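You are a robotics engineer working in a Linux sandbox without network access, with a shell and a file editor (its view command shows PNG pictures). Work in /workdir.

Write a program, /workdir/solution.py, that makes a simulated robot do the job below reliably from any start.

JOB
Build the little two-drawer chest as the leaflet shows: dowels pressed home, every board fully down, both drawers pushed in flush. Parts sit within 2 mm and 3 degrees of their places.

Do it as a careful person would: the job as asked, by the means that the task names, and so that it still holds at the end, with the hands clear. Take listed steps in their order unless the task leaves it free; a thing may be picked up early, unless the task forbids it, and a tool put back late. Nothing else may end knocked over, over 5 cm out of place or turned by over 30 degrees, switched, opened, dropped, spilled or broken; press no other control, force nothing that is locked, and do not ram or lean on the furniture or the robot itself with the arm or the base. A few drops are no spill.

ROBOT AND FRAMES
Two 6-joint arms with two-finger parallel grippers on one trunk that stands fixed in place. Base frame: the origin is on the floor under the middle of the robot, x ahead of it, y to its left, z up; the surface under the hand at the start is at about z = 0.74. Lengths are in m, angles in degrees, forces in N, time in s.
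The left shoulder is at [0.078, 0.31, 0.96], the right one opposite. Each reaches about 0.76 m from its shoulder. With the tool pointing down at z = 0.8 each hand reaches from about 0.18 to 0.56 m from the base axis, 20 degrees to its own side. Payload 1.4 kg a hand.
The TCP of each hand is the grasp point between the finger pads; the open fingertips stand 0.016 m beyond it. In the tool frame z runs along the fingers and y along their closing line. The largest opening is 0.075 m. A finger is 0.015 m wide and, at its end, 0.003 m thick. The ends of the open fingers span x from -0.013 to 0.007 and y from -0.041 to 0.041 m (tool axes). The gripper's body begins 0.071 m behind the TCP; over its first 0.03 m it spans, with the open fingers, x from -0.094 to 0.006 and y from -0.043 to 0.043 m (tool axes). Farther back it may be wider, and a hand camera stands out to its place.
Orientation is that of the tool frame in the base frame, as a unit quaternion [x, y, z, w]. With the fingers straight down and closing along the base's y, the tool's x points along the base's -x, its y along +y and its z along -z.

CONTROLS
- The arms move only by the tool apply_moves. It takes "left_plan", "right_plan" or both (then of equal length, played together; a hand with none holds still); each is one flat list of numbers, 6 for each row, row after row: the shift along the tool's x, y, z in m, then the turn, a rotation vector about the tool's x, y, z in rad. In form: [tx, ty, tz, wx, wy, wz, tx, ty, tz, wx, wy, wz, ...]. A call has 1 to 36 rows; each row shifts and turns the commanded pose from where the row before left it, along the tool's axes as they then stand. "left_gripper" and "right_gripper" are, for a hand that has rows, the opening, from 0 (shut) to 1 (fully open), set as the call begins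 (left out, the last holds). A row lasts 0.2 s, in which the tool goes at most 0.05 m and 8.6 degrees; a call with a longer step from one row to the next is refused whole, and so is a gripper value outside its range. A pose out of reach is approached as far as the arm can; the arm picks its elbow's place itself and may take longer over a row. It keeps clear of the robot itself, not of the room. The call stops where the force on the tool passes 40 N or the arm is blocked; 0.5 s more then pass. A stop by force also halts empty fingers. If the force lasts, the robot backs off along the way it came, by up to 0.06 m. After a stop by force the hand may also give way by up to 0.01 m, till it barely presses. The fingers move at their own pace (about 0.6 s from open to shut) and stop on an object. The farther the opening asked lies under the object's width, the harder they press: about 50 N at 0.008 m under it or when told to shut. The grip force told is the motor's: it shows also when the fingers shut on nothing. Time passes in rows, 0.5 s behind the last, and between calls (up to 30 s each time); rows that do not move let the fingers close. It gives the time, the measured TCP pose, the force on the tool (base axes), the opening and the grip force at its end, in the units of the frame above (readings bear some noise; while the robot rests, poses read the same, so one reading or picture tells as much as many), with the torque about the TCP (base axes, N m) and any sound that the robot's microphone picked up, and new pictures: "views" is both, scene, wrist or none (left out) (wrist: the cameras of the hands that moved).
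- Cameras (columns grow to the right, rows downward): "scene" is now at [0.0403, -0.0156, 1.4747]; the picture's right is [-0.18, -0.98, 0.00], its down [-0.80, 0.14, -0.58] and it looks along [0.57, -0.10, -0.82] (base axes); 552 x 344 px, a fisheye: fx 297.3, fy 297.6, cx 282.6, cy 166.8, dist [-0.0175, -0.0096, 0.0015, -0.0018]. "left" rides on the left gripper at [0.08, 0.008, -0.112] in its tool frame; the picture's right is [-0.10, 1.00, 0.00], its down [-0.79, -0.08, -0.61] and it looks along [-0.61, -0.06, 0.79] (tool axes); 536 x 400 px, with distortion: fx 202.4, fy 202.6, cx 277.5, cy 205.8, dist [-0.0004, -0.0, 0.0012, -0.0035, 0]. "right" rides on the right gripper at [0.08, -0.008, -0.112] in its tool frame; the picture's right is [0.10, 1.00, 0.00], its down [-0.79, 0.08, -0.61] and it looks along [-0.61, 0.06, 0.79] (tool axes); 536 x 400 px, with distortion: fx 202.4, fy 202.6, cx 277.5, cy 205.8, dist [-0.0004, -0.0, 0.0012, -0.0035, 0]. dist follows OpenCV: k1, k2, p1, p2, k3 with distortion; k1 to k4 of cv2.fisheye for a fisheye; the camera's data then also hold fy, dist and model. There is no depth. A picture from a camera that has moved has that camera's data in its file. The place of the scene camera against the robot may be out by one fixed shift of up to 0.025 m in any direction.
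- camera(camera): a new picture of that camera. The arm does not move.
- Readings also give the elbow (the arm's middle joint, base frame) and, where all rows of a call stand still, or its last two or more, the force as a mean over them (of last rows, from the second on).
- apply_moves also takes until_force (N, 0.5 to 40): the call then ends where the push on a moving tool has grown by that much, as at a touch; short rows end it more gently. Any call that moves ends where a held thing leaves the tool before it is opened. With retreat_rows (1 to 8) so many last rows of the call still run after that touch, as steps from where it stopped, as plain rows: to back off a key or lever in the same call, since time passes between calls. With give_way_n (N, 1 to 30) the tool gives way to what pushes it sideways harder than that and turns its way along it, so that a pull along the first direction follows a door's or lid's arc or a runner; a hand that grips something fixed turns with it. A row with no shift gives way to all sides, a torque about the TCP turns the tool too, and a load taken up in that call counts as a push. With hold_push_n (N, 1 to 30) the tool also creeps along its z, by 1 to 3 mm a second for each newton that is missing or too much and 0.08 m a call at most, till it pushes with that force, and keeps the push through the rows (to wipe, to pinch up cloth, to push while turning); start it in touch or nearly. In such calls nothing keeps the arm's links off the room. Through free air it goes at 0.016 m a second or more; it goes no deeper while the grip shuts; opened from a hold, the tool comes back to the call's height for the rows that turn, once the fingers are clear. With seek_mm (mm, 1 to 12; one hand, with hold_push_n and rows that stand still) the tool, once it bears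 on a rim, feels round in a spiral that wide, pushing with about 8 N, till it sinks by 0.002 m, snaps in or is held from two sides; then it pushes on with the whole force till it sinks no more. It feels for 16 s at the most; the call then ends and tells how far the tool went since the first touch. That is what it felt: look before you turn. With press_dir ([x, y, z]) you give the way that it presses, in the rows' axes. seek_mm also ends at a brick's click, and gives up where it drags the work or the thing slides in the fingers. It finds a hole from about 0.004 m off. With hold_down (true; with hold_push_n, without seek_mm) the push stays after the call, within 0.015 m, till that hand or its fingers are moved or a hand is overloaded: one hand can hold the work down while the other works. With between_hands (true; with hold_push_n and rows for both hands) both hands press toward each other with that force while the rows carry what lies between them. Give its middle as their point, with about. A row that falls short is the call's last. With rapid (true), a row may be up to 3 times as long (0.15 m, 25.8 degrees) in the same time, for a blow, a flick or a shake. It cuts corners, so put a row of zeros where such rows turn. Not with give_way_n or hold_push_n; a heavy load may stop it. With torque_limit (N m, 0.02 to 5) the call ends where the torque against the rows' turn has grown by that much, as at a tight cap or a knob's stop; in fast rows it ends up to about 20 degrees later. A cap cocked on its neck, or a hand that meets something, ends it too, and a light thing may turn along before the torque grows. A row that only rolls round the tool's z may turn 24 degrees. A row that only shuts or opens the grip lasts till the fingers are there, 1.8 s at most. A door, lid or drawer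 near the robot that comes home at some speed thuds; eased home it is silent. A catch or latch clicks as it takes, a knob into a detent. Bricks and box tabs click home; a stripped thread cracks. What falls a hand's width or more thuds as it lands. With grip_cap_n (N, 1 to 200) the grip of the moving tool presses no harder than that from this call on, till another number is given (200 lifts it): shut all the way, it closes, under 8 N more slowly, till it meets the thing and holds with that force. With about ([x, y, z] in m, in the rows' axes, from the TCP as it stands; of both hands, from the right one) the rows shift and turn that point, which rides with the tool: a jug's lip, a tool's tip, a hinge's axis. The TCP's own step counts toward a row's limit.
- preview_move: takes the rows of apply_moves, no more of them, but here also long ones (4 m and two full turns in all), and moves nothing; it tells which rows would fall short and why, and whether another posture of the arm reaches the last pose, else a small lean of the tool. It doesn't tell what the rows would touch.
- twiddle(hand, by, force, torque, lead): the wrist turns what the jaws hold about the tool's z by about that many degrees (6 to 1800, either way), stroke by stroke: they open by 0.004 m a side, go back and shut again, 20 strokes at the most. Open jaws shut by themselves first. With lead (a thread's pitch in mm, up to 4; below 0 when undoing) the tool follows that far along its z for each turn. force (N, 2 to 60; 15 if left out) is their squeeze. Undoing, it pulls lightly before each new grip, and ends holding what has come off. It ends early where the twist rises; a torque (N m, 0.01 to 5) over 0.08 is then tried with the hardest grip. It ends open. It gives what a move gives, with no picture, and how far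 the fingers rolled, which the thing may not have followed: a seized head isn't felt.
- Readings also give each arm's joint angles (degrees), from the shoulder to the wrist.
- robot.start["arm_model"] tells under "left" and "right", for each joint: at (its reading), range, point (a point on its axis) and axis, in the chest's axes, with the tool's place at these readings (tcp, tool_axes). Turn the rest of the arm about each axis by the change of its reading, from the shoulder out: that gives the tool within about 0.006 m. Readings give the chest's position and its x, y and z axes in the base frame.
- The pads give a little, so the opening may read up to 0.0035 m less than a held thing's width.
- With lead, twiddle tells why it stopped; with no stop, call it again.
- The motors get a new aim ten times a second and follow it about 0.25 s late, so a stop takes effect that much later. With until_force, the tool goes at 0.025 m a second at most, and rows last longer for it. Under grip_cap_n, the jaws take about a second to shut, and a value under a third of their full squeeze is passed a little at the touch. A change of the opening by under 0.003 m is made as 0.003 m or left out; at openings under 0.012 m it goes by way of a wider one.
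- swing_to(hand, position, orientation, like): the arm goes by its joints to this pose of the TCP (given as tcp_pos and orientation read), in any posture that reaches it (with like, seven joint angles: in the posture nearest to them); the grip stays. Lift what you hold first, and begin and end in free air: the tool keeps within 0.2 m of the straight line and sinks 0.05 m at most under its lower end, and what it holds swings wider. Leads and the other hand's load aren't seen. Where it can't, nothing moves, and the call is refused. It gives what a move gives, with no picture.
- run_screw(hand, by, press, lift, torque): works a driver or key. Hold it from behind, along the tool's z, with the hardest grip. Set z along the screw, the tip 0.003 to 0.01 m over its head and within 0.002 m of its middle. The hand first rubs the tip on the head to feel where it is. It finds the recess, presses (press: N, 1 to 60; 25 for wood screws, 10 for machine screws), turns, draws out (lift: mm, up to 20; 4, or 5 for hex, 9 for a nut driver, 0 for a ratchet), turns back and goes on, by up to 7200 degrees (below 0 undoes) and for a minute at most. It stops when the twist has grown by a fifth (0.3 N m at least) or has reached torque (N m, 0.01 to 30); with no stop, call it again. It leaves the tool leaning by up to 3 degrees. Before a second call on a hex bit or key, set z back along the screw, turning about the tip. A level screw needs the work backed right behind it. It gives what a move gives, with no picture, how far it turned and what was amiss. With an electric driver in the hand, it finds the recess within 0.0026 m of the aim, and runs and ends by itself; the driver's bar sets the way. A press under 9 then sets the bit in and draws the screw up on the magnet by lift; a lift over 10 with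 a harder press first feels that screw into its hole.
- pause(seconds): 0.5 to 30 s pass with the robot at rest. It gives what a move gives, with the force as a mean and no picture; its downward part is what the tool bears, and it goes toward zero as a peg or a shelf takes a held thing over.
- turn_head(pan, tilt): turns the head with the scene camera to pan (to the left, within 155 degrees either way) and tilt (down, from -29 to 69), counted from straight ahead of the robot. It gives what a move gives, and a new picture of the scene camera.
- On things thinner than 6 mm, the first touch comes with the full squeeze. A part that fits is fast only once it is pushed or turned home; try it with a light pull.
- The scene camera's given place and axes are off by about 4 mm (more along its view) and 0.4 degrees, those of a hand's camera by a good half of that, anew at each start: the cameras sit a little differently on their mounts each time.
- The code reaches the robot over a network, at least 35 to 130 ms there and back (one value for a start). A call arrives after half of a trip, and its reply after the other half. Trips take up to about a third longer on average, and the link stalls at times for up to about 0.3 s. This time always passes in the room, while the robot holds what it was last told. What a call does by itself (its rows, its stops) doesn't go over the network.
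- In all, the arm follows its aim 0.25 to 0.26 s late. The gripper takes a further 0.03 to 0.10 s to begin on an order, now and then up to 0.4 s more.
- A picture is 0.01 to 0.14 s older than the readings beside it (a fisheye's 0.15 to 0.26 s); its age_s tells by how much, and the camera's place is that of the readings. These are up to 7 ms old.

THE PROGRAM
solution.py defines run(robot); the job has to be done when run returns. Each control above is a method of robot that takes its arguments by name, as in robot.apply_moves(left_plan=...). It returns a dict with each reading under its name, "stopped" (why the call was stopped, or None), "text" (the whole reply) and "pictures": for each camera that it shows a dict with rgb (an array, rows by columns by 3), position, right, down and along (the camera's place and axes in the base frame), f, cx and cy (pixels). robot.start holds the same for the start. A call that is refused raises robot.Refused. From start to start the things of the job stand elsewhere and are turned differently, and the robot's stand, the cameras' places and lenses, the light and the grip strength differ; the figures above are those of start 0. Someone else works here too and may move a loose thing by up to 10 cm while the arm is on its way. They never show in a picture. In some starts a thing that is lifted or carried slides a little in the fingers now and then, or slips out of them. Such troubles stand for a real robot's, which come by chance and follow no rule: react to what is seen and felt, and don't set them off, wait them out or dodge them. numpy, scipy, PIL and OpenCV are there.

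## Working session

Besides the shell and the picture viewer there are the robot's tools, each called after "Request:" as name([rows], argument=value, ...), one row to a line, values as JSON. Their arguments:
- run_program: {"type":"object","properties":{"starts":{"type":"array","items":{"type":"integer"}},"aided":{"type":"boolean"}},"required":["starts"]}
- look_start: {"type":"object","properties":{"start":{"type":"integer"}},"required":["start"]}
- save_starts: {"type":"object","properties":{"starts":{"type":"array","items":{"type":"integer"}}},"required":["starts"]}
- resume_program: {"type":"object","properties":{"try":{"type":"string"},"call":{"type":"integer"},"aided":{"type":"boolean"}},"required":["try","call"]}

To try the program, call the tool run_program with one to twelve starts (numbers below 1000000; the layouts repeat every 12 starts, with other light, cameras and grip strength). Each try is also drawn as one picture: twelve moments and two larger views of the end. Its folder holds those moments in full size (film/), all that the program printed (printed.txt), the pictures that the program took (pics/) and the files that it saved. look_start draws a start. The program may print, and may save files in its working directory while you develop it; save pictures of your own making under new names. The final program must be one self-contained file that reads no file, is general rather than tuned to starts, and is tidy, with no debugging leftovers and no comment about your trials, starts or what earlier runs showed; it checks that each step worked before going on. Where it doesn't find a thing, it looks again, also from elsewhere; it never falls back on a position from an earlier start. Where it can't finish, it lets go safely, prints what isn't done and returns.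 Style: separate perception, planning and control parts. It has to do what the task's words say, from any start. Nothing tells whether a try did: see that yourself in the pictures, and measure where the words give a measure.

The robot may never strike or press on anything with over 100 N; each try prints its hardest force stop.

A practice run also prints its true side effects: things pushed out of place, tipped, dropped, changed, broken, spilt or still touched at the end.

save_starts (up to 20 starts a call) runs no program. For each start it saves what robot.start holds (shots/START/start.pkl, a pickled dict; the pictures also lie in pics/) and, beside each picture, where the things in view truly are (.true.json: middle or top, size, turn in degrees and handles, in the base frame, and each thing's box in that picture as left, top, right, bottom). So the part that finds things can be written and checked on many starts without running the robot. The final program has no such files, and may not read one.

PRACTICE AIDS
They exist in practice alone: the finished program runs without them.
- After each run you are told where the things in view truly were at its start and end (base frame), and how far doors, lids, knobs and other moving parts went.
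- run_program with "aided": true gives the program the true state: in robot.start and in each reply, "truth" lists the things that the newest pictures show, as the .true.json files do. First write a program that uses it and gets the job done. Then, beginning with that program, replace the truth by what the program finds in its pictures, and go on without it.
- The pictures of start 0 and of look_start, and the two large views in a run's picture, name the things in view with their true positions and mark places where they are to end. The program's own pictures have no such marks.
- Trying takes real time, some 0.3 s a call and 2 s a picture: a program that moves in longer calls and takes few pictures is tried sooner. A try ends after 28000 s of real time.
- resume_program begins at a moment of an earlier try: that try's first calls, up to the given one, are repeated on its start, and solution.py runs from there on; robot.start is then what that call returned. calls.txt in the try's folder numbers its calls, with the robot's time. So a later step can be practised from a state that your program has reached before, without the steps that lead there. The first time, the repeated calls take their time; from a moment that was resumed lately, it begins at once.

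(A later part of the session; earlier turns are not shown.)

```bash
cd /workdir; cat src/k_board.py src/m_carcass.py
```

```text
# ======================================================================================
# The job: handling parts, and bringing the work within reach
# ======================================================================================

IN_HAND = spread(1.2, 0.3, 1.2, 0.5, 2, 0.4)


class Bench:
    """Takes hold of parts and moves them about."""

    def __init__(self, survey):
        self.survey, self.rig, self.world, self.cal, self.plan = survey, survey.rig, survey.world, survey.cal, survey.plan

    def line_up(self, hand, aim, gap, point=TIP_MIDDLE, way=UP, within=0.0008, turn=DEG, tries=4):
        """Brings a hand, under the cameras' eyes, to a gap short of the pose that the aim gives by the latest pictures."""
        for _ in range(3):
            self.rig.settle(hand, shifted(aim(), gap * way), point, within, tries, way, turn)
            self.rig.look(hand)
            if self.world.chest.lost:
                raise Trouble('the chest is not where it was')
            if self.rig.is_at(hand, shifted(aim(), gap * way), point, 1.5 * within, way, 1.5 * turn):
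                break

    def grip(self, hand, *widths):
        """Shuts the fingers, and checks that they have stopped on something of one of these widths."""
        width = self.rig.set_fingers(hand, 0)
        if not any(max(wanted - 0.004, 0.001) < width < wanted + 0.0025 for wanted in widths):
            raise Trouble(f'the {hand} fingers have missed their hold')
        return width

    def check_hold(self, part, doubt=IN_HAND):
        """Measures how a part sits in the fingers, even if it has swung round between them."""
        part.doubt(doubt, self.rig.tool(part.hand))
        pictures, seen = self.rig.look(part.hand)
        if self.rig.arms[part.hand].width < 0.001:
            raise Trouble(f'the {part.name} has slipped from the fingers')
        if part.lost:
            tool = self.rig.tool(part.hand)
            swung = [tool @ pose(R=rot_y(angle * DEG)) @ part.grip for angle in range(-60, 61, 8)]
            place = track_down(pictures[0], part, self.world.besides(part), swung, spread(4, 4, 4, 3, 3, 3))
            part.grip, part.lost = part.grip if place is None else inverse(tool) @ place, False
            self.rig.carry()
        return part in seen

    def take(self, part, choice, errand=None):
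        """Grips a wall of a part from above and lifts the part clear."""
        hand = choice.hand
        self.rig.go(hand, raised(part.pose @ choice.tool, 0.05), choice.opening)
        part.stir(0.7)
        if part not in self.rig.look(hand)[1]:
            part.lost = True
            raise Trouble(f'the {part.name} is not where it was')
        self.line_up(hand, lambda: part.pose @ choice.tool, 0.028, within=0.0012)
        self.rig.glide(hand, part.pose @ choice.tool)
        self.rig.settle(hand, part.pose @ choice.tool, within=0.0015, tries=2)
        self.rig.look(hand)
        self.pinch(part, choice)
        part.taken_from, part.errand, part.base = part.pose, errand, None
        self.lift(part)
        self.check_hold(part)

    def lift(self, part):
        """Raises a held part until it is out of whatever guides it."""
        for _ in range(3):
            self.rig.rise(part.hand, 0.03)
            if Solids(self.plan.things()).distance(apply(part.pose, part.shell())).min() > 0.002:
                break

    def pinch(self, part, choice):
        """Shuts the fingers on a wall, which draws it in line with them."""
        self.grip(choice.hand, choice.width)
        off = step_between(choice.tool, inverse(part.pose) @ self.rig.tool(choice.hand))
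        part.hand, part.grip = choice.hand, inverse(choice.tool @ step_pose(off * [1, 0, 1, 0, 1, 0]))

    def pass_on(self, part, choice):
        """Has the other hand take a held wall from above."""
        giver, taker = part.hand, choice.hand
        self.bring(part, self.plan.rendezvous(part, choice))
        self.rig.travel(taker, raised(part.pose @ choice.tool, 0.05), choice.opening + 0.006)
        for gap in (0.028, 0.028, 0):
            self.rig.look(*HANDS)
            self.rig.settle(taker, raised(part.pose @ choice.tool, gap), within=0.0015, tries=3)
        self.pinch(part, choice)
        self.rig.set_fingers(giver, choice.opening + 0.006)
        self.rig.rise(giver, 0.04)
        self.rig.park(giver)
        self.check_hold(part)

    def hover(self, part, base, place, point=(0, 0, 0), way=UP, within=0.0008, turn=0.4 * DEG, tries=7):
        """Lines up a point of a held part with a place in the frame of a base."""
        point = apply(part.grip, point)
        self.line_up(part.hand, lambda: base.pose @ place @ inverse(part.grip), 0, point, way, within, turn, tries)

    def bring(self, part, place):
        self.rig.go(part.hand, place @ inverse(part.grip))
        self.check_hold(part)

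    def set_down(self, part, place):
        hand = part.hand
        self.bring(part, raised(place, 0.025))
        self.hover(part, self.world.board, raised(place, 0.006), within=0.002, turn=DEG, tries=4)
        self.rig.glide(hand, raised(place, -0.0015) @ inverse(part.grip), 0.003)
        self.rig.release(hand, self.rig.arms[hand].width + 0.012)
        part.rest(place[2, 3])
        self.rig.rise(hand, 0.04)
        self.rig.look(hand)

    def deliver(self, part):
        """Sets a part down at the end of its errand; should that fail, its errand is to go back."""
        place, part.errand = part.errand, part.taken_from
        self.set_down(part, place)

    def fetch(self, part, last_grips, goals, grips=None, stages=()):
        """Takes up a part so that it can go through its goals, and sets it down for a new grip where that is needed."""
        for _ in range(4):
            choice, stage = self.plan.transfer(part, last_grips, goals, grips or last_grips, stages)
            if not choice:
                break
            self.take(part, choice, stage)
            if stage is None:
                return
            self.deliver(part)
        raise Trouble(f'no hand can bring the {part.name} to its place')

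    def push_down(self, point, force):
        """Presses on a point with the shut fingers."""
        choice = self.plan.either(touches(point + 0.008 * UP, -UP), [np.eye(4)])
        if not choice:
            raise Trouble('no hand can press there')
        self.rig.go(choice.hand, raised(choice.tool, 0.015), 0.0)
        self.line_up(choice.hand, lambda: choice.tool, -0.003, within=0.0015)
        self.rig.press(choice.hand, force)
        self.rig.relax(choice.hand)
        self.rig.rise(choice.hand, 0.035)

    def take_handle(self, hand, moved):
        for _ in range(3):
            choice = self.plan.handle(hand, moved)
            if not choice:
                raise Trouble(f'the {hand} hand finds no hold on the work board')
            over = self.plan.above(hand, choice.tool, 0.05 if hand == 'right' else 0.075)
            self.rig.go(hand, over, choice.opening)
            self.survey.update_dowels(self.rig.look(hand)[0][0])
            if self.plan.leeway(choice) > 0.002:
                break
        self.rig.settle(hand, over, within=0.002)
        self.line_up(hand, lambda: choice.tool, 0.014, within=0.0012)
        self.rig.glide(hand, choice.tool)
        self.grip(hand, choice.width)
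        return choice.opening

    def slide_board(self, goal):
        """Slides the work board with both hands to a pose in the base frame."""
        start = self.cal.board()
        moved = inverse(start) @ goal
        openings = {hand: self.take_handle(hand, moved) for hand in HANDS}
        first = {hand: self.rig.tool(hand) for hand in HANDS}
        way = unit(moved[:3, 3])
        forces = {hand: 6 * way + 4 * UP for hand in HANDS}
        try:
            for _ in range(20):
                left_over = max((apply(moved, first[hand][:3, 3]) - self.rig.tool(hand)[:3, 3]) @ way for hand in HANDS)
                if left_over < 0.005:
                    break
                ends = {hand: shifted(moved @ first[hand], -max(left_over - 0.02, 0) * way) for hand in HANDS}
                self.rig.follow({hand: self.rig.course(hand, raised(end, (self.rig.tool(hand) - end)[2, 3]), forces[hand])
                                 for hand, end in ends.items()}, 0.006)
                # Pushing along the table also drives the soft arms up or down; they are kept lifting a little.
                forces = {hand: 0.7 * np.clip(self.rig.arms[hand].force[2] + 3, -15, 15) * UP for hand in HANDS}
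        finally:
            self.rig.relax(*HANDS)
            before, after = (np.array([tools[hand][:3, 3] * [1, 1, 0] for hand in HANDS])
                             for tools in (first, {hand: self.rig.tool(hand) for hand in HANDS}))
            R = rot_z(np.diff([np.arctan2(*(ends[0] - ends[1])[1::-1]) for ends in (before, after)])[0])
            self.survey.shift_board(start @ pose(after.mean(axis=0) - R @ before.mean(axis=0), R), 4 * MM, 0.7 * DEG)
            self.world.dowels = []
            for hand in HANDS:
                self.rig.set_fingers(hand, openings[hand])
            for hand in HANDS:
                self.rig.rise(hand, 0.09, 0.012)
            for hand in HANDS:
                self.rig.look(hand)


# ======================================================================================
# The job: partition, sides, back and top
# ======================================================================================

# Places on the chest are given in its frame.
BACK_PLACES = [pose((0.057, 0, PLINTH_TOP * MM), rot_z(turn * DEG)) for turn in (-90, 90)]
TOP_PLACE = pose((0, 0, (PLINTH_TOP + 75) * MM))
BACK_FEET = np.array([[-0.1245, 0, 0], [0.1245, 0, 0]])
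SEATED = spread(0.5, 0.5, 2, 0.6, 1, 0.25)
FAR_SIDE = {'left': -1, 'right': 1}
# Where each board can be pressed down, in its own frame.
UPRIGHT_SPOTS = [(x, 0, 0.075) for x in (-0.02, 0.008)]
BACK_SPOTS = [(x, 0, 0.073) for x in (-0.07, 0.07)]
TOP_SPOTS = [(-0.006, y, 0.015) for y in (-0.11, 0, 0.11)]


def slanted(place, hand, slide=-8.5, far=(5, 4), near=(7, 17)):
    """A pose of the back at the top of the grooves; unless told otherwise, the one from which a hand feeds it in.

    In millimetres: how far it has slid toward the end that is far from the hand, and how far
    the foot of each end is behind its groove and above the sides.
    """
    side = FAR_SIDE[hand]
    (x, z), (twist, tip) = np.add(far, near) / 2, side * np.subtract(far, near) / 249
    return pose(place[:3, 3] + np.array([x, side * slide, 75 + z]) * MM, rot_z(-twist) @ rot_x(tip) @ place[:3, :3])


class Carcass:
    """Puts up the boards of the chest."""

    def __init__(self, bench):
        self.bench, self.survey, self.rig, self.world, self.plan = bench, bench.survey, bench.rig, bench.world, bench.plan
        self.chest, self.onward = self.world.chest, None

    def stand(self, upright):
        """Stands the partition or a side on its two dowels."""
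        place = pose(np.array([0, UPRIGHTS[upright.name][2], PLINTH_TOP]) * MM)
        if not upright.hand and not upright.base:
            stages = [self.world.top.pose @ pose((-0.01, y, 0.015), rot_z(turn * DEG))
                      for y in (-0.06, -0.03, 0, 0.03, 0.06) for turn in range(-135, 136, 15)]
            self.bench.fetch(upright, UPRIGHT_GRIPS, [self.chest.pose @ raised(place, 0.012)], stages=stages)
        if upright.hand:
            self.mount(upright, place, 0.019)
        self.approve(upright, place, UPRIGHT_SPOTS)

    def fit_back(self):
        """Slides the back down the grooves of the sides."""
        back = self.world.back
        if not back.hand and not back.base:
            self.take_back(back)
        if back.hand and self.onward and back.hand != self.onward.hand:
            self.bench.pass_on(back, self.onward)
        if back.hand:
            self.thread(back, max(BACK_PLACES, key=lambda place: self.plan.ease(
                back.hand, self.back_way(place, back.hand) @ inverse(back.grip), 0.01).sum()))
        self.approve(back, max(BACK_PLACES, key=lambda place: place[:3, 0] @ back.pose[:3, 0]), BACK_SPOTS, 0.07)

    def back_way(self, place, hand):
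        return self.chest.pose @ np.array([raised(slanted(place, hand), -0.012), place])

    def take_back(self, back):
        """Takes up the back with the hand that is to fit it, or with the other one, which is to pass it on."""
        direct = best_of([self.plan.choose(hand, BACK_GRIPS, [back.pose, *self.back_way(place, hand)], [back])
                          for place in BACK_PLACES for hand in HANDS])
        first, last = self.plan.relay('left', back, BACK_GRIPS, self.back_way(BACK_PLACES[0], 'right'))
        if last and first.score / 3 + last.score - 0.5 > direct.score:
            self.onward = last
            self.bench.take(back, first)
        elif direct:
            self.onward = None
            self.bench.take(back, direct)
        else:
            raise Trouble('no hand can bring the back to its place')

    def lower(self, part, place, height, step):
        """Aims a held part at a height over its place, and tells how much higher it has stayed."""
        self.rig.glide(part.hand, self.chest.pose @ raised(place, height) @ inverse(part.grip), step)
        return part.pose[2, 3] - place[2, 3] - height

    def thread(self, back, place):
        """Feeds the held back into the grooves and lowers it; if that fails, lifts it out again."""
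        hand = back.hand
        self.bench.bring(back, self.chest.pose @ raised(slanted(place, hand), 0.012))
        self.survey.watch(back, [self.chest.pose @ place])
        try:
            self.feed_in(back, place)
            for height in (0.045, 0.025, 0.008):
                if self.lower(back, place, height, 0.004) > 0.006:
                    break
            self.rig.press(hand, 8)
        except Trouble:
            self.rig.relax(hand)
            self.bench.lift(back)
            raise
        self.leave(back, place, 0.075)

    def feed_in(self, back, place):
        """Sweeps the back's far end along its side until it slips into the groove, then the near end over the other one."""
        hand, side = back.hand, FAR_SIDE[back.hand]
        near, far = sorted(BACK_FEET, key=lambda foot: side * apply(place, foot)[1])

        def sweep(offsets, foot, force=(0, 0, 0), step=0.003):
            self.rig.glide(hand, self.chest.pose @ slanted(place, hand, *offsets) @ inverse(back.grip), step,
                           force=self.chest.pose[:3, :3] @ force, point=apply(back.grip, foot))
            return side * apply(inverse(self.chest.pose), back.pose[:3, 3])[1]

        self.bench.hover(back, self.chest, slanted(place, hand), far, within=0.001)
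        sweep((-8.5, (5, -9), (7, 4)), far)
        sweep((-3, (5, -9), (7, 4)), far, (0, side * 0.7, 0))
        if not any(sweep((slide, (-2, -9), (7, 4)), far, (-1, 0, 0), 0.001) > -0.0022 for slide in (-2, -2, -2)):
            raise Trouble('the back has not found the first groove')
        self.rig.relax(hand)
        sweep((0.5, (0, -10), (5, 4)), near)
        sweep((1, (0, -14), (5, -1.5)), near, (0, side * 0.7, 0))
        for behind in (-3, -3, 3):
            sweep((0.5, (0, -15), (behind, -2)), near, (0.4 * behind, 0, 0), 0.001)
            sweep((0, (0, -16), (0, -5)), near)
            if apply(back.pose, near)[2] < place[2, 3] + 0.0715:
                break
        self.rig.relax(hand)
        self.lower(back, place, 0.06, 0.003)
        self.chest.stir(1)
        self.bench.check_hold(back)
        if apply(back.pose, BACK_FEET)[:, 2].max() > place[2, 3] + 0.07:
            raise Trouble('the back has not found its grooves')

    def cap(self):
        """Puts the top on the six pins."""
        top = self.world.top
        if not top.hand and not top.base:
            self.bench.fetch(top, TOP_GRIPS, [self.chest.pose @ raised(TOP_PLACE, height) for height in (0.012, 0)])
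        if top.hand:
            self.mount(top, TOP_PLACE, 0.0097)
        self.approve(top, TOP_PLACE, TOP_SPOTS)

    def mount(self, part, place, pegs):
        """Lowers a held board onto pegs that stand out so far, and presses it down."""
        hand = part.hand
        self.bench.bring(part, self.chest.pose @ raised(place, pegs + 0.02))
        self.survey.watch(part, [self.chest.pose @ place])
        for _ in range(3):
            self.bench.hover(part, self.chest, raised(place, pegs + 0.0025))
            self.lower(part, place, pegs - 0.005, 0.002)
            self.rub(part, place, pegs - 0.0042)
            if self.lower(part, place, pegs - 0.0085, 0.002) < 0.004:
                self.rig.press(hand, 12)
                return self.leave(part, place, pegs)
            self.rig.relax(hand)
            self.rig.rise(hand, 0.008)
            self.chest.stir(0.7)
            self.bench.check_hold(part)
        raise Trouble(f'the {part.name} has not found its pegs')

    def rub(self, part, place, sunk):
        """Moves a board that rests on its pegs round a small circle until it has sunk to a height; this rights pegs that lean."""
        for turn in np.arange(0, 481, 60) * DEG:
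            height = (part.pose - self.chest.pose @ place)[2, 3]
            if height < sunk:
                break
            self.lower(part, shifted(place, 0.0025 * rot_z(turn)[:, 0]), height - 0.0002, 0.002)

    def leave(self, part, place, guided):
        """Lets go of a board that is guided over so long a way to its place, and looks at it."""
        hand = part.hand
        self.rig.relax(hand)
        self.rig.release(hand, self.rig.arms[hand].width + 0.012)
        part.base, part.pose = self.chest, self.chest.pose @ raised(place, np.clip(part.pose[2, 3] - place[2, 3], 0, guided))
        part.doubt(SEATED)
        self.rig.rise(hand, 0.04)
        self.rig.look(hand)

    def misfit(self, part, place):
        """Measures how far a mounted board is from being fully down; infinite if it is beside its place."""
        if not any(self.survey.inspect(part) for _ in range(3)):
            part.base, part.lost = None, True
            raise Trouble(f'the {part.name} does not show on the chest')
        corners = part.shell(1.0)
        off = apply(inverse(self.chest.pose) @ part.pose, corners) - apply(place, corners)
        return off[:, 2].max() if np.abs(off[:, :2]).max() < 0.004 else np.inf

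    def approve(self, part, place, spots, guided=0.007):
        """Counts a mounted board as part of the chest once it is fully down, and presses on it where it is high.

        If that does not help, it is to be taken up again.
        """
        for attempt in range(6):
            misfit = self.misfit(part, place)
            if misfit < 0.0016:
                return self.chest.join(part, place)
            if attempt in (1, 2, 3) and misfit < guided:
                self.bench.push_down(max(apply(part.pose, spots), key=lambda spot: spot[2]), 25)
                part.pose = self.chest.pose @ place
                part.doubt(SEATED)
        part.base = None
        raise Trouble(f'the {part.name} is not fully down')
```

```bash
cd /workdir; cat src/n_drawers.py src/z_job.py src/zz_run.py
```

```text
# ======================================================================================
# The job: the drawers
# ======================================================================================

CHEST_FRONT, BAY_Y, BAY_HALF = -0.0675, 0.06375, 0.0557
DRAWER_REAR = (0.1165, 0, 0.03)
DRAWER_EDGES = np.array([[0, side * BAY_HALF, 0.045] for side in (-1, 1)])
IN_BAY = spread(3, 0.8, 0.2, 0.1, 0.1, 0.7)


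def flush(bay):
    return pose((CHEST_FRONT, bay, PLINTH_TOP * MM))


class Drawers:
    """Slides the drawers into the chest and pushes them flush."""

    def __init__(self, bench):
        self.bench, self.survey, self.rig, self.world, self.plan = bench, bench.survey, bench.rig, bench.world, bench.plan
        self.chest, self.empty, self.bay, self.pushes = self.world.chest, [-BAY_Y, BAY_Y], None, 0
        self.sunken = {}

    def way_in(self, bay):
        """A drawer's places, in the chest's frame, on its way over the rail in front and into a bay.

        It goes in askew, with one corner first, and steps aside until that meets the wall; then the other corner is clear.
        Each row has, in millimetres and degrees: the rear's depth and sidestep, the skew, the front's height and the dip.
        """
        rail, side = (RAILS[1] * MM - self.chest.pose[0, 3] - CHEST_FRONT + DRAWER_REAR[0]) / MM, np.sign(bay)
        way = [(-11, -3, 5, 30.3, 2.5), (-0.5, -3, 5, 30.3, 2.5), (-0.5, 4.5, 5, 30.3, 2.5), (12, 2, 4.5, 30.3, 2.5),
               (30, 0, 0.5, 29.5, 2.5), (rail + 11, 0, 0, 28, 2.5), (rail + 19, 0, 0, 18.5, 0.5), (85, 0, 0, 17.5, 0)]
        return np.array([pose((CHEST_FRONT + depth * MM, bay + side * aside * MM, z * MM), rot_z(-side * skew * DEG))
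                         @ pose((-DRAWER_REAR[0], 0, 0), rot_y(dip * DEG)) for depth, aside, skew, z, dip in way])

    def advance(self):
        """Does the next thing toward one more drawer in its bay."""
        drawers = [drawer for drawer in self.world.drawers if not drawer.home and drawer not in self.sunken]
        drawer = next((drawer for drawer in drawers if drawer.hand or drawer.base), None)
        if drawer is None:
            self.take_next(drawers)
        elif drawer.hand:
            self.slide_in(drawer)
        else:
            self.close(drawer)

    def take_next(self, drawers):
        if not drawers:
            self.survey.relocate()
            raise Trouble('a drawer is missing')
        goals = {bay: self.chest.pose @ self.way_in(bay)[[0, -1]] for bay in self.empty}

        def worth(pair):
            drawer, bay = pair
            direct = self.plan.either(FRONT_GRIPS, [drawer.pose, *goals[bay]], [drawer]).score
            return max(direct, self.plan.either(DRAWER_GRIPS, [drawer.pose], [drawer]).score / 3 - 5)

        drawer, self.bay = max(itertools.product(drawers, self.empty), key=worth)
        self.bench.fetch(drawer, FRONT_GRIPS, goals[self.bay], DRAWER_GRIPS, drawer_places(0.03, np.arange(-90, 91, 30) * DEG))

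    def depth(self, drawer):
        return (inverse(self.chest.pose) @ drawer.pose)[0, 3]

    def lead(self, drawer, place):
        """Moves a held drawer toward a place, and tells how far it stays behind."""
        self.rig.glide(drawer.hand, self.chest.pose @ place @ inverse(drawer.grip), 0.004, point=apply(drawer.grip, DRAWER_REAR))
        return place[0, 3] - self.depth(drawer)

    def back_out(self, drawer, way):
        """Takes a held drawer back along its way in, if it is on that way."""
        if np.linalg.norm((inverse(self.chest.pose) @ drawer.pose - flush(self.bay))[1:3, 3]) < 0.025:
            for place in [*way[::-1], shifted(way[0], (-0.015, 0, 0))]:
                if place[0, 3] < self.depth(drawer) - 0.002:
                    self.lead(drawer, place)
            self.chest.stir(1.5)

    def slide_in(self, drawer):
        hand, chest, way = drawer.hand, self.chest, self.way_in(self.bay)
        self.back_out(drawer, way)
        self.bench.bring(drawer, chest.pose @ shifted(way[0], (-0.008, 0, 0.02)))
        self.survey.watch(drawer, chest.pose @ way[[0, -1]])
        self.bench.hover(drawer, chest, way[0], DRAWER_REAR, chest.pose[:3, 0], 0.001, 0.6 * DEG)
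        self.rig.park(other(hand))
        for index, place in enumerate(way[1:]):
            if not any(self.lead(drawer, place) < lag for lag in (0.003, 0.005, 0.008)[:2 + (index > 2)]):
                raise Trouble('the drawer has caught on its way in')
        self.rig.relax(hand)
        self.rig.release(hand, self.rig.arms[hand].width + 0.008)
        drawer.base, drawer.pose = chest, chest.pose @ pose((self.depth(drawer), self.bay, PLINTH_TOP * MM))
        drawer.doubt(IN_BAY)
        self.rig.rise(hand, 0.045)
        self.rig.look(hand)

    def close(self, drawer):
        """Measures how far a drawer stands out of its bay, and pushes it unless it is flush.

        One that has gone in too far is left for later, and is drawn out again then.
        """
        self.bay = self.sunken.get(drawer, self.bay)
        if not any(self.survey.inspect(drawer) for _ in range(3)):
            drawer.base, drawer.lost = None, True
            raise Trouble('the drawer does not show in its bay')
        proud = CHEST_FRONT - apply(inverse(self.chest.pose) @ drawer.pose, DRAWER_EDGES)[:, 0]
        if proud.mean() > (0.0009 if self.pushes < 2 else 0.0014):
            self.pushes += 1
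            return self.push(drawer, proud)
        if proud.mean() > -0.0012:
            self.chest.join(drawer, flush(self.bay))
        elif drawer in self.sunken:
            return self.pull(drawer)
        else:
            self.sunken[drawer] = self.bay
        self.empty, self.pushes = [bay for bay in self.empty if bay != self.bay], 0
        return None

    def push(self, drawer, proud):
        """Pushes on the drawer's edge that stands out most, until the fingers meet the board beside it."""
        chest, out = self.chest, proud.max()
        places = [chest.pose @ pose((-gap, 0, 0)) for gap in (0.008, out + 0.01)]
        choices = [self.plan.either(front_touches(point), places, [drawer]) for point in apply(flush(self.bay), DRAWER_EDGES)]
        choice = choices[np.argmax([choice.score for choice in choices] + 2000 * proud)]
        if not choice:
            raise Trouble('no hand can push the drawer')
        hand, ahead = choice.hand, chest.pose[:3, 0]
        self.rig.go(hand, chest.pose @ shifted(choice.tool, (-out - 0.015, 0, 0.01)), 0.0)
        self.bench.line_up(hand, lambda: chest.pose @ choice.tool, out + 0.008, way=-ahead, within=0.0012)
        tool = chest.pose @ choice.tool
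        if out > 0.008:
            self.rig.glide(hand, shifted(tool, -0.005 * ahead), 0.004)
            self.rig.settle(hand, shifted(tool, -0.004 * ahead), within=0.0012, tries=2, way=ahead)
        self.rig.glide(hand, tool, 0.002, force=3 * ahead)
        self.rig.relax(hand)
        self.rig.glide(hand, shifted(tool, (-0.025, 0, 0.02)))
        drawer.pose = chest.pose @ flush(self.bay)
        drawer.doubt(IN_BAY)
        chest.stir(1)

    def pull(self, drawer):
        """Draws a drawer that has gone in too far out again by its knob."""
        choice = self.plan.either(KNOB_GRIPS, [drawer.pose, shifted(drawer.pose, (-0.012, 0, 0))], [drawer])
        if not choice:
            raise Trouble('no hand can pull the drawer')
        hand, back = choice.hand, -0.012 * self.chest.pose[:3, 0]
        self.rig.go(hand, raised(drawer.pose @ choice.tool, 0.035), choice.opening)
        self.bench.line_up(hand, lambda: drawer.pose @ choice.tool, 0.02, within=0.0012)
        self.rig.glide(hand, drawer.pose @ choice.tool)
        self.bench.grip(hand, choice.width)
        self.rig.glide(hand, shifted(drawer.pose @ choice.tool, back), 0.003)
        self.rig.relax(hand)
        self.rig.release(hand, choice.opening)
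        drawer.pose = shifted(drawer.pose, back)
        drawer.doubt(IN_BAY)
        self.rig.rise(hand, 0.035)


# ======================================================================================
# The job as a whole
# ======================================================================================

# Where the work board's middle is wanted, ahead of the robot; after the longest pull it still lies safely on the table.
DOWEL_DISTANCE, CARCASS_DISTANCE, LONGEST_PULL = 0.405, 0.35, 0.18


class Job:
    def __init__(self, robot):
        self.world = World()
        self.rig = Rig(robot, self.world)
        self.survey = Survey(self.rig)
        self.bench = Bench(self.survey)
        self.dowelling, self.carcass, self.drawers = Dowelling(self.bench), Carcass(self.bench), Drawers(self.bench)
        self.origin = None

    def persist(self, step, done, setbacks=6, rounds=12):
        """Repeats a step until it is done, and sets things straight after each trouble."""
        for _ in range(rounds):
            if done():
                return
            try:
                if self.world.lost():
                    self.survey.relocate()
                for part in self.world.parts():
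                    if part.hand and part.errand is not None:
                        self.bench.deliver(part)
                step()
            except MISHAPS as trouble:
                setbacks -= 1
                if setbacks < 0:
                    raise
                print('Trying again:', str(trouble).split(';')[0])
                self.recover()
        if not done():
            raise Trouble('the step makes no headway')

    def recover(self):
        """Frees the hands, the empty ones first, and finds out what has become of their loads."""
        if self.rig.onlooker:
            with contextlib.suppress(*MISHAPS):
                self.rig.park(self.rig.onlooker)
        for hand in sorted(HANDS, key=lambda hand: bool(self.world.load(hand))):
            arm, load = self.rig.arms[hand], self.world.load(hand)
            if load and arm.width < 0.001:
                self.write_off(load)
            with contextlib.suppress(*MISHAPS):
                self.rig.relax(hand)
                if not self.world.load(hand) and arm.gripping:
                    self.rig.set_fingers(hand, arm.width + 0.01)
                bulky = self.world.load(hand) not in (None, *self.world.dowels)
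                if not bulky and self.rig.plan.space(hand).clearance(self.rig.tool(hand), arm.width) < 0.01:
                    self.rig.glide(hand, self.rig.plan.withdrawal(hand))

    def write_off(self, load):
        """Notes that a part has fallen from the fingers."""
        load.hand = load.errand = None
        if load in self.world.dowels:
            self.world.dowels.remove(load)
        else:
            load.rest(self.rig.plan.landing_level(load))
            load.lost = True

    def next_stop(self, goal, least):
        """The pose nearest to a goal to which holds that score enough can slide the work board; None if that is hardly a move."""
        here = self.rig.cal.board()
        distance = np.linalg.norm((goal - here)[:2, 3])
        for length in np.arange(distance, 0.014, -0.006):
            place = blend(here, goal, length / distance)
            if all(self.rig.plan.handle(hand, inverse(here) @ place).score > least for hand in HANDS):
                return place
        return None

    def slide_board(self, goal, near):
        """Slides the work board toward a goal, with poor holds if the good ones do not bring it near, and tells if it is near."""
        for least in (-4, -12):
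            self.persist(lambda: self.bench.slide_board(self.next_stop(goal, least)),
                         lambda: self.next_stop(goal, least) is None, 3, 6)
            if np.linalg.norm((goal - self.rig.cal.board())[:2, 3]) < near:
                return True
        return False

    def draw_board_near(self, distance, near=0.07):
        """Pulls the work board toward the robot as far as that can be done; the work is tried wherever it ends."""
        self.origin = self.rig.cal.board() if self.origin is None else self.origin
        try:
            self.slide_board(shifted(self.origin, [-np.clip(self.origin[0, 3] - distance, 0, LONGEST_PULL), 0, 0]), near)
        except MISHAPS:
            self.recover()

    def set_dowels(self):
        self.draw_board_near(DOWEL_DISTANCE)
        self.persist(self.dowelling.advance, lambda: not self.dowelling.empty, 24, 100)

    def stand_uprights(self):
        self.draw_board_near(CARCASS_DISTANCE)
        for upright in self.world.uprights:
            self.persist(lambda: self.carcass.stand(upright), lambda: upright.home)

    def fit_back(self):
        self.draw_board_near(CARCASS_DISTANCE, 0.033)
        self.persist(self.carcass.fit_back, lambda: self.world.back.home)

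    def put_top_on(self):
        self.persist(self.carcass.cap, lambda: self.world.top.home)

    def slide_drawers_in(self):
        self.persist(self.drawers.advance, lambda: not self.drawers.empty, 8, 30)
        for drawer in self.drawers.sunken:
            # The knobs are within reach only when the board is further off.
            self.put_board_back()
            self.persist(lambda: self.drawers.close(drawer), lambda: drawer.home, 8, 20)

    def put_board_back(self):
        if self.origin is not None and not self.slide_board(self.origin, 0.025):
            raise Trouble('the hands find no hold on the work board')

    def leave_safely(self):
        """Puts down whatever the hands still hold."""
        for hand in HANDS:
            with contextlib.suppress(*MISHAPS):
                load = self.world.load(hand)
                if load in self.world.dowels:
                    self.dowelling.lay_out(load)
                elif load:
                    self.bench.set_down(load, load.taken_from)


def run(robot):
    job = Job(robot)
    steps = [('finding the parts', job.survey.begin), ('the dowels', job.set_dowels),
             ('the partition and the sides', job.stand_uprights), ('the back', job.fit_back),
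             ('the top', job.put_top_on), ('the drawers', job.slide_drawers_in)]
    for index, (_, step) in enumerate(steps):
        try:
            step()
        except MISHAPS as trouble:
            print(f'Stopped: {trouble}.  Not done:', ', '.join(name for name, _ in steps[index:]))
            job.leave_safely()
            break
    try:
        job.put_board_back()
    except MISHAPS as trouble:
        print(f'Stopped: {trouble}.  Not done: putting the work board back')
    with contextlib.suppress(*MISHAPS):
        job.rig.park(*HANDS)
```

```bash
cd /workdir; cat src/d_vision.py
```

```text
# ======================================================================================
# Perception: pictures, outlines of the parts in them, and fits of poses to the outlines
# ======================================================================================

# Usual log brightness and log red/blue ratio of each material; unknown for OTHER.
TINT = np.array([[np.nan, np.nan], [0, 0.05], [-0.8, -0.45], [-0.4, 0.6], [-0.4, 0.3],
                 [-1.6, 0.05], [-1.2, 0.65], [-0.15, 0.0]])
BOX_EDGES = [(axis, a, b) for axis in range(3) for a in (0, 1) for b in (0, 1)]


class Picture:
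    """One picture, its lens, and the camera's pose in the board frame."""

    def __init__(self, data, hand=None):
        self.hand = hand
        self.rgb = data['rgb'].astype(np.float32)
        self.size = np.array(self.rgb.shape[1::-1])
        self.focal = np.array([data['f'], data.get('fy', data['f'])])
        self.centre = np.array([data['cx'], data['cy']])
        self.dist = np.r_[data.get('dist', ()), np.zeros(5)][:5]
        self.fisheye = data.get('model') == 'fisheye'
        u, _, v = np.linalg.svd(np.array([data['right'], data['down'], data['along']]).T)
        self.given = pose(data['position'], u @ v)
        self.pose = self.given
        self.cov = self.solids = self.free = self.outline = self.counts = None
        self.blockers, self.sound = [], False

    def bend(self, xy):
        r2 = np.sum(xy * xy, axis=-1, keepdims=True)
        if self.fisheye:
            r = np.sqrt(r2) + 1e-12
            angle = np.arctan(r)
            return xy * angle * np.polyval(np.r_[self.dist[3::-1], 1], angle ** 2) / r
        k1, k2, p1, p2, k3 = self.dist
        p = np.array([p2, p1])
        return xy * (1 + r2 * (k1 + r2 * (k2 + r2 * k3)) + 2 * (xy @ p)[..., None]) + p * r2

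    def project(self, points):
        """Pixels and depths of points of the board frame."""
        local = (points - self.pose[:3, 3]) @ self.pose[:3, :3]
        depth = local[..., 2]
        xy = np.clip(local[..., :2] / np.maximum(depth, 1e-4)[..., None], -8, 8)
        return self.bend(xy) * self.focal + self.centre, depth

    def rays(self, pixels):
        """Directions through pixels, scaled to unit depth."""
        bent = (np.asarray(pixels, float) - self.centre) / self.focal
        if self.fisheye:
            r = np.linalg.norm(bent, axis=-1, keepdims=True) + 1e-12
            angle = r
            for _ in range(4):
                angle = r / np.polyval(np.r_[self.dist[3::-1], 1], angle ** 2)
            xy = bent * np.tan(np.minimum(angle, 1.5)) / r
        else:
            xy = bent
            for _ in range(3):
                xy = xy + bent - self.bend(xy)
        return np.concatenate([xy, np.ones_like(xy[..., :1])], axis=-1) @ self.pose[:3, :3].T

    def on_level(self, pixels, z):
        rays = self.rays(pixels)
        return self.pose[:3, 3] + rays * ((z - self.pose[2, 3]) / rays[..., 2:])

    def inside(self, pixels, margin=2):
        return np.all((pixels > margin) & (pixels < self.size - 1 - margin), axis=-1)

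    def sample(self, pixels, image=None):
        image = self.rgb if image is None else image
        flat = pixels.reshape(-1, pixels.shape[-2], 2).astype(np.float32)
        values = cv2.remap(image, flat, None, cv2.INTER_LINEAR, borderMode=cv2.BORDER_REPLICATE)
        return values.reshape(pixels.shape[:-1] + image.shape[2:])


class Solids:
    """The boxes of some parts as they stand, for rays and distances."""

    def __init__(self, parts, bulk=True):
        rows = [(part, lo, hi, colour) for part in parts for lo, hi, colour in part.boxes + part.bulk * bulk]
        self.parts = [row[0] for row in rows]
        self.axes = np.array([part.pose[:3, :3] for part in self.parts]).reshape(-1, 3, 3)
        self.middle = np.array([apply(part.pose, (lo + hi) / 2) for part, lo, hi, _ in rows]).reshape(-1, 3)
        self.half = np.array([(hi - lo) / 2 for _, lo, hi, _ in rows]).reshape(-1, 3)
        self.colour = np.array([row[3] for row in rows] + [OTHER])

    def entries(self, origin, rays):
        """For each ray and each box the depth at which it enters (infinite if never), and that for each pair of faces."""
        rays = rays.reshape(-1, 3).astype(np.float32)
        start = np.einsum('bji,bj->bi', self.axes, origin - self.middle)
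        enters, leave = [], np.inf
        for axis in range(3):
            slope = 1 / (rays @ self.axes[:, :, axis].T.astype(np.float32) + np.float32(1e-9))
            middle = -start[:, axis].astype(np.float32) * slope
            reach = self.half[:, axis].astype(np.float32) * np.abs(slope)
            enters.append(middle - reach)
            leave = np.minimum(leave, middle + reach)
        enter = np.maximum(np.maximum(enters[0], enters[1]), enters[2])
        enter[(enter > leave) | (enter < 0.02)] = np.inf
        return enter, enters

    def cast(self, origin, rays):
        """For each ray the depth of the first hit, the box (-1 for none) and its face."""
        shape, (enter, enters) = rays.shape[:-1], self.entries(origin, rays)
        box = enter.argmin(axis=1)
        row = np.arange(len(box))
        depth = enter[row, box]
        face = np.argmax([e[row, box] for e in enters], axis=0)
        none = np.isinf(depth)
        return depth.reshape(shape), np.where(none, -1, box).reshape(shape), np.where(none, 0, face).reshape(shape)

    def distance(self, points, far=0.04, steep=1.0):
        """Signed distance of each point from the nearest box, up to a limit; heights count steep times."""
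        flat = points.reshape(-1, 3).astype(np.float32)
        order = np.argsort(flat[:, 1])
        x, y, z = ordered = np.ascontiguousarray(flat[order].T)
        least = np.full(len(flat), far, np.float32)
        reach = np.einsum('bij,bj->bi', np.abs(self.axes), self.half) + far
        low, high = self.middle - reach, self.middle + reach
        for b in np.flatnonzero(np.all((high > ordered.min(axis=1)) & (low < ordered.max(axis=1)), axis=1)):
            i, j = np.searchsorted(y, np.float32([low[b, 1], high[b, 1]]))
            near = i + np.flatnonzero((z[i:j] < high[b, 2]) & (x[i:j] > low[b, 0]) & (x[i:j] < high[b, 0]))
            beyond = np.abs(self.axes[b].T @ (ordered[:, near] - self.middle[b][:, None])) - self.half[b][:, None]
            beyond[np.abs(self.axes[b, 2]).argmax()] *= steep
            outside = np.sqrt(np.square(np.maximum(beyond, 0)).sum(axis=0))
            least[near] = np.minimum(least[near], outside + np.minimum(beyond.max(axis=0), 0))
        result = np.empty_like(least)
        result[order] = least
        return result.reshape(points.shape[:-1])


def box_pieces(picture, part):
    """Short pieces (from, to) of the box edges of a part that face the camera."""
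    eye = apply(inverse(part.pose), picture.pose[:3, 3])
    lines = []
    for lo, hi, _ in part.boxes:
        ends = (lo, hi)
        facing = (eye < lo, eye > hi)
        for axis, a, b in BOX_EDGES:
            i, j = (axis + 1) % 3, (axis + 2) % 3
            if facing[a][i] or facing[b][j]:
                line = np.array([lo, hi])
                line[:, i], line[:, j] = ends[a][i], ends[b][j]
                lines.append(line)
    if not lines:
        return np.zeros((0, 2, 3))
    lines = apply(part.pose, np.array(lines))
    share = np.linspace(0, 1, 41)
    pixels, depth = picture.project(lines[:, :1] + share[:, None] * (lines[:, 1:] - lines[:, :1]))
    seen = picture.inside(pixels, -10) & (depth > 0.02)
    lengths = np.linalg.norm(np.diff(pixels, axis=1), axis=2) * (seen[:, 1:] & seen[:, :-1])
    pieces = [np.zeros((0, 2, 3))]
    for line, run in zip(lines, np.c_[np.zeros(len(lines)), np.cumsum(lengths, axis=1)]):
        if run[-1] > 7:
            cuts = np.interp(np.linspace(1.5, run[-1] - 1.5, int(run[-1] / 16) + 2), run, share)
            points = line[0] + cuts[:, None] * (line[1] - line[0])
            pieces.append(np.stack([points[:-1], points[1:]], axis=1))
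    return np.concatenate(pieces)


def round_pieces(picture, points):
    """Short pieces of the outline of a convex round piece, with its inside on their left."""
    pixels, depth = picture.project(points)
    if depth.min() < 0.02 or not picture.inside(pixels).any():
        return np.zeros((0, 2, 3))
    hull = cv2.convexHull(pixels.astype(np.float32), clockwise=True, returnPoints=False)[:, 0]
    hull = np.r_[hull, hull[0]]
    run = np.r_[0, np.cumsum(np.linalg.norm(np.diff(pixels[hull], axis=0), axis=1))]
    if run[-1] < 11:
        return np.zeros((0, 2, 3))
    middles = np.linspace(0, run[-1], max(6, int(run[-1] / 4)), endpoint=False)
    at = (middles[:, None] + [-0.8, 0.8]) % run[-1]
    return np.stack([np.interp(at, run, points[hull, axis]) for axis in range(3)], axis=-1)


class Outline:
    """The pieces of outline that a picture should show of some parts."""

    def __init__(self, picture, parts, solids):
        pieces, owner, colour = [np.zeros((0, 2, 3))], [], []
        for index, part in enumerate(parts):
            if part.edges:
                groups = [(round_pieces(picture, apply(part.pose, points)), c) for points, c in part.rounds]
                for found, c in groups + [(box_pieces(picture, part), -1)]:
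                    pieces.append(found)
                    owner += [index] * len(found)
                    colour += [c] * len(found)
        pieces, owner, colour = np.concatenate(pieces), np.array(owner, int), np.array(colour, int)
        pixels, depth = picture.project(pieces)
        along = unit(pixels[:, 1] - pixels[:, 0] + 1e-9)
        normal = np.c_[-along[:, 1], along[:, 0]]
        across = pixels[:, :, None] + np.array([-2.6, -0.8, 0.8, 2.6])[:, None] * normal[:, None, None]
        hit, box, face = solids.cast(picture.pose[:3, 3], picture.rays(across))
        label, seen = box * 3 + face, solids.colour[box]
        is_round = colour >= 0
        hidden = hit < (depth * 0.96 - 0.002)[:, :, None]
        grazing = picture.focal[0] * 0.06
        near = np.abs(hit - depth[:, :, None]) < depth[:, :, None] / grazing
        index_of = {id(part): index for index, part in enumerate(parts)}
        own = np.array([index_of.get(id(part), -1) for part in solids.parts] + [-1])[box] == owner[:, None, None]
        step = (label[:, :, 1] != label[:, :, 2]) & np.any((own & near)[:, :, 1:3], axis=2)
        flush = (face[:, :, 1] == face[:, :, 2]) & (seen[:, :, 1] == seen[:, :, 2]) & np.all(near[:, :, 1:3], axis=2)
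        step &= ~(flush & np.all(own[:, :, 1:3], axis=2))
        contrast = seen[:, :, 1] != seen[:, :, 2]
        alone = (label[:, :, 0] == label[:, :, 1]) & (label[:, :, 2] == label[:, :, 3])
        plain = (seen[:, :, 0] == seen[:, :, 1]) & (seen[:, :, 2] == seen[:, :, 3])
        good_box = np.all(step & (alone | (contrast & plain)), axis=1) & np.all(seen[:, 0] == seen[:, 1], axis=1)
        covered = hit < (depth - 0.0006 - depth / picture.focal[0])[:, :, None]
        sunk = np.any(covered[:, :, 1], axis=1) & (colour != BLACK)
        good_round = ~sunk & ~np.any(hidden[:, :, :2] | (hidden & ~own)[:, :, 2:], axis=(1, 2))
        keep = np.where(is_round, good_round, good_box) & np.all(picture.inside(pixels, 4), axis=1)
        sides = np.c_[np.where(is_round, colour, seen[:, 0, 1]), seen[:, 0, 2]]

        self.picture, self.owner, self.sides = picture, owner[keep], sides[keep]
        self.pixels, self.normal, self.points = pixels[keep], normal[keep], pieces[keep].mean(axis=1)
        self.noise = np.where(is_round, 0.5, np.where(np.all(alone & contrast, axis=1), 0.3, 0.55))[keep]
        moved = picture.project(self.points[:, None] + np.vstack([np.zeros(3), 1e-4 * np.eye(3)]))[0]
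        self.slope = np.einsum('nij,nj->ni', moved[:, 1:] - moved[:, :1], self.normal) / 1e-4
        self.trust = np.zeros(len(self.owner))

    def search(self, reach):
        """The four likeliest edges across each piece: their offsets in pixels and their weights."""
        if len(self.owner) == 0:
            return np.zeros((0, 4)), np.zeros((0, 4))
        steps = np.arange(-reach - 2, reach + 2.1, 0.5)
        share = np.linspace(0, 1, 7)[:, None]
        line = self.pixels[:, :1] + share * (self.pixels[:, 1:] - self.pixels[:, :1])
        profile = self.picture.sample(line[:, :, None] + steps[:, None] * self.normal[:, None, None]).mean(axis=1)
        change = profile[:, 3:] + profile[:, 2:-1] - profile[:, 1:-2] - profile[:, :-3]
        strength = np.sqrt(np.square(change).mean(axis=2)) / 2
        before, middle, after = strength[:, :-2], strength[:, 1:-1], strength[:, 2:]
        fine = 0.25 * (after - before) / np.maximum(2 * middle - before - after, 1e-3)
        offsets = (steps[2:-3] + 0.25) + np.clip(fine, -0.25, 0.25)
        logs = np.log(profile + 12)
        jump = logs[:, :-5] - logs[:, 5:]
        light, tint = jump.mean(axis=2), jump[..., 0] - jump[..., 2]
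        expected = TINT[self.sides[:, 0]] - TINT[self.sides[:, 1]]
        misfit = np.square((light - expected[:, :1]) / 0.6) + np.square((tint - 0.8 * expected[:, 1:]) / 0.28)
        match = np.where(np.isnan(misfit), 0.4, 0.04 + np.exp(-0.5 * np.nan_to_num(misfit)))
        weights = np.where((middle >= before) & (middle > after), match * middle ** 2 / (middle ** 2 + 36), 0)
        best = np.argsort(-weights * (1 - 0.3 * np.abs(offsets) / reach), axis=1)[:, :4]
        return np.take_along_axis(offsets, best, 1), np.take_along_axis(weights, best, 1)

    def jacobian(self, T):
        """Pixels that each piece moves for a step of a frame T that carries it."""
        return np.c_[self.slope @ T[:3, :3], np.cross(self.points - T[:3, 3], self.slope) @ T[:3, :3]]


def agreement(offsets, weights, moved, width):
    """Weight of each found edge when the pieces have moved so far."""
    return weights * np.exp(-0.5 * np.square((offsets - moved[..., None]) / width))


def solve_offsets(J, offsets, weights, noise, mean, cov, widths, starts):
    """The robust step that lays the pieces on their edges, and its information matrix."""
    prior = np.linalg.inv(cov)
    trials = [np.zeros(len(mean))]
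    if starts:
        draws = np.random.default_rng(0).standard_normal((starts, len(mean))) @ np.linalg.cholesky(cov).T + mean
        scores = agreement(offsets, weights, draws @ J.T, widths[0]).max(axis=2).sum(axis=1)
        trials += list(draws[np.argsort(-scores)[:5]])
    best = None
    rows = np.arange(len(J))
    for step in trials:
        for width in widths:
            for _ in range(2):
                support = agreement(offsets, weights, J @ step, width)
                choice = support.argmax(axis=1)
                trust = support[rows, choice] / (support.sum(axis=1) + 0.12)
                scale = trust / (noise ** 2 + max(width - 0.7, 0) ** 2)
                information = J.T @ (J * scale[:, None])
                step = np.linalg.solve(information + prior, J.T @ (scale * offsets[rows, choice]) + prior @ mean)
        score = 3 * trust.sum() - 0.5 * (step - mean) @ prior @ (step - mean)
        if best is None or score > best[0]:
            best = score, step, information, trust
    return best[1:]


def fit(pictures, parts, free=(), blockers=()):
    """Adjusts the pictures' cameras and the free parts to the edges; all need a covariance.

    A held part rides on the camera of its hand, another on its base.  Returns for each part
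    the number of pieces of outline that were looked for and the number found.
    """
    blocks = list(pictures) + list(free)
    cameras = {picture.hand: picture for picture in pictures}
    carrier = {id(part): cameras.get(part.hand) if part.hand else part.base for part in list(parts) + list(blockers)}
    size = 6 * len(blocks)
    cov = np.zeros((size, size))
    for i, block in enumerate(blocks):
        cov[6 * i:6 * i + 6, 6 * i:6 * i + 6] = block.cov
    total = np.zeros(size)
    reach = None
    for _ in range(4):
        solids = Solids(list(parts) + list(blockers), bulk=False)
        outlines = [Outline(picture, parts, solids) for picture in pictures]
        J = np.zeros((sum(len(o.owner) for o in outlines), size))
        first = 0
        for outline in outlines:
            rows = slice(first, first + len(outline.owner))
            first = rows.stop
            for i, block in enumerate(blocks):
                rides = np.array([part is block or carrier[id(part)] is block for part in parts], float)
                sign = rides[outline.owner] - (block is outline.picture)
                J[rows, 6 * i:6 * i + 6] = sign[:, None] * outline.jacobian(block.pose)
        owner = np.concatenate([o.owner for o in outlines])
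        if len(J) == 0:
            trust, information = np.zeros(0), 0
            break
        if reach is None:
            doubts = np.sqrt(np.sum(J @ cov * J, axis=1))
            doubt = max(np.percentile(doubts[owner == i], 80) for i in np.unique(owner))
            reach = int(np.clip(2.5 * doubt + 2, 4, 36))
        offsets, weights = map(np.concatenate, zip(*(outline.search(reach) for outline in outlines)))
        noise = np.concatenate([outline.noise for outline in outlines])
        widths = np.geomspace(np.clip(reach / 4, 1.2, 4), 0.7, 3 if reach <= 4 else 5)
        starts = 0 if reach <= 5 else min(25 * reach, 600)
        step, information, trust = solve_offsets(J, offsets, weights, noise, -total, cov, widths, starts)
        total += step
        for i, block in enumerate(blocks):
            before, block.pose = block.pose, block.pose @ step_pose(step[6 * i:6 * i + 6])
            for part in list(parts) + list(blockers):
                if carrier[id(part)] is block:
                    part.pose = block.pose @ inverse(before) @ part.pose
        moved = np.abs(J @ step).max()
        if moved < 0.7 and reach <= 6:
            break
        reach = 4 if moved < 8 else 6
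    after = np.linalg.inv(information + np.linalg.inv(cov))
    for i, block in enumerate(blocks):
        block.cov = after[6 * i:6 * i + 6, 6 * i:6 * i + 6]
    first = 0
    for outline in outlines:
        outline.trust = trust[first:first + len(outline.owner)]
        outline.picture.outline = outline
        first += len(outline.owner)
    return {part: (int(np.sum(owner == i)), int(np.sum(trust[owner == i] > 0.4))) for i, part in enumerate(parts)}


def refine(pictures, parts, free, blockers):
    """Fits, but keeps only what the edges bear out.  Returns the parts that were found."""
    before = {part: (part.pose, part.cov) for part in free}
    for part in free:
        part.stir(0.1)
    counts = fit(pictures, parts, free, blockers)
    seen = [part for part, (looked, found) in counts.items() if found >= max(6, 0.5 * looked)]
    for picture in pictures:
        found = (picture.outline.trust > 0.4) & np.array([part in seen for part in parts])[picture.outline.owner]
        picture.sound, picture.counts = found.sum() >= max(6, 0.36 * len(found)), counts
    for part in free:
        if part not in seen:
            part.pose, part.cov = before[part]
    return seen


def seek(pictures, part, others):
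    """A clearly better pose, somewhat further afield, for a part whose outline was hardly found; or None."""
    looked, found = pictures[0].counts[part]
    if part.boxes and looked >= 14 and found < 0.68 * looked:
        for size in (3,) if part.base else (3, 9):
            twin = part.at(part.pose)
            twin.stir(size)
            wanted, got = fit(list(map(copy.copy, pictures)), [twin], [twin], list(map(copy.copy, others)))[twin]
            if got > max(0.58 * wanted, 1.15 * found + 4):
                return twin.pose
    return None


def observe(pictures, parts, blockers):
    """Refines the cameras and all parts but the first; does so anew if one of them has strayed."""
    before = [(thing, thing.pose, thing.cov) for thing in pictures + parts + blockers]
    seen = refine(pictures, parts, parts[1:], blockers)
    places = {part: seek(pictures, part, [rest for rest in parts if rest is not part] + blockers) for part in parts[1:]}
    strays = {part: place for part, place in places.items() if place is not None}
    if strays:
        for thing, place, cov in before:
            thing.pose, thing.cov = strays.get(thing, place), cov
        for part in strays:
            part.stir(1)
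        seen = refine(pictures, parts, parts[1:], blockers)
    for part, (looked, found) in pictures[0].counts.items():
        missing = looked >= 25 and found < 0.3 * looked and all(picture.sound for picture in pictures)
        part.lost = bool(part.boxes) and part not in seen and (part.lost or missing)
    return seen


def foresee(picture, part, base, blockers):
    """How uncertain the corners of a part would be against a base, going by one picture that is yet to be taken."""
    outline = Outline(picture, [part, base], Solids([part, base, *blockers], bulk=False))
    noise = np.hypot(outline.noise, 0.3 * MM * np.linalg.norm(outline.slope, axis=1))
    J = outline.jacobian(part.pose) / (noise * np.where(outline.sides[:, 0] == outline.sides[:, 1], 2, 1))[:, None]
    prior = np.linalg.inv(part.play + spread(1.5, 1.5, 1.5, 0.5, 0.5, 0.5) * (1 if part.hand else 0.2))
    cov = sum(np.linalg.inv(J[outline.owner == i].T @ J[outline.owner == i] + prior) for i in (0, 1))
    levers = np.array([np.c_[np.eye(3), np.cross(np.eye(3), corner).T] for corner in part.shell(1.0)])
    return np.sqrt(np.einsum('nij,jk,nik->n', levers, cov, levers).mean())
```

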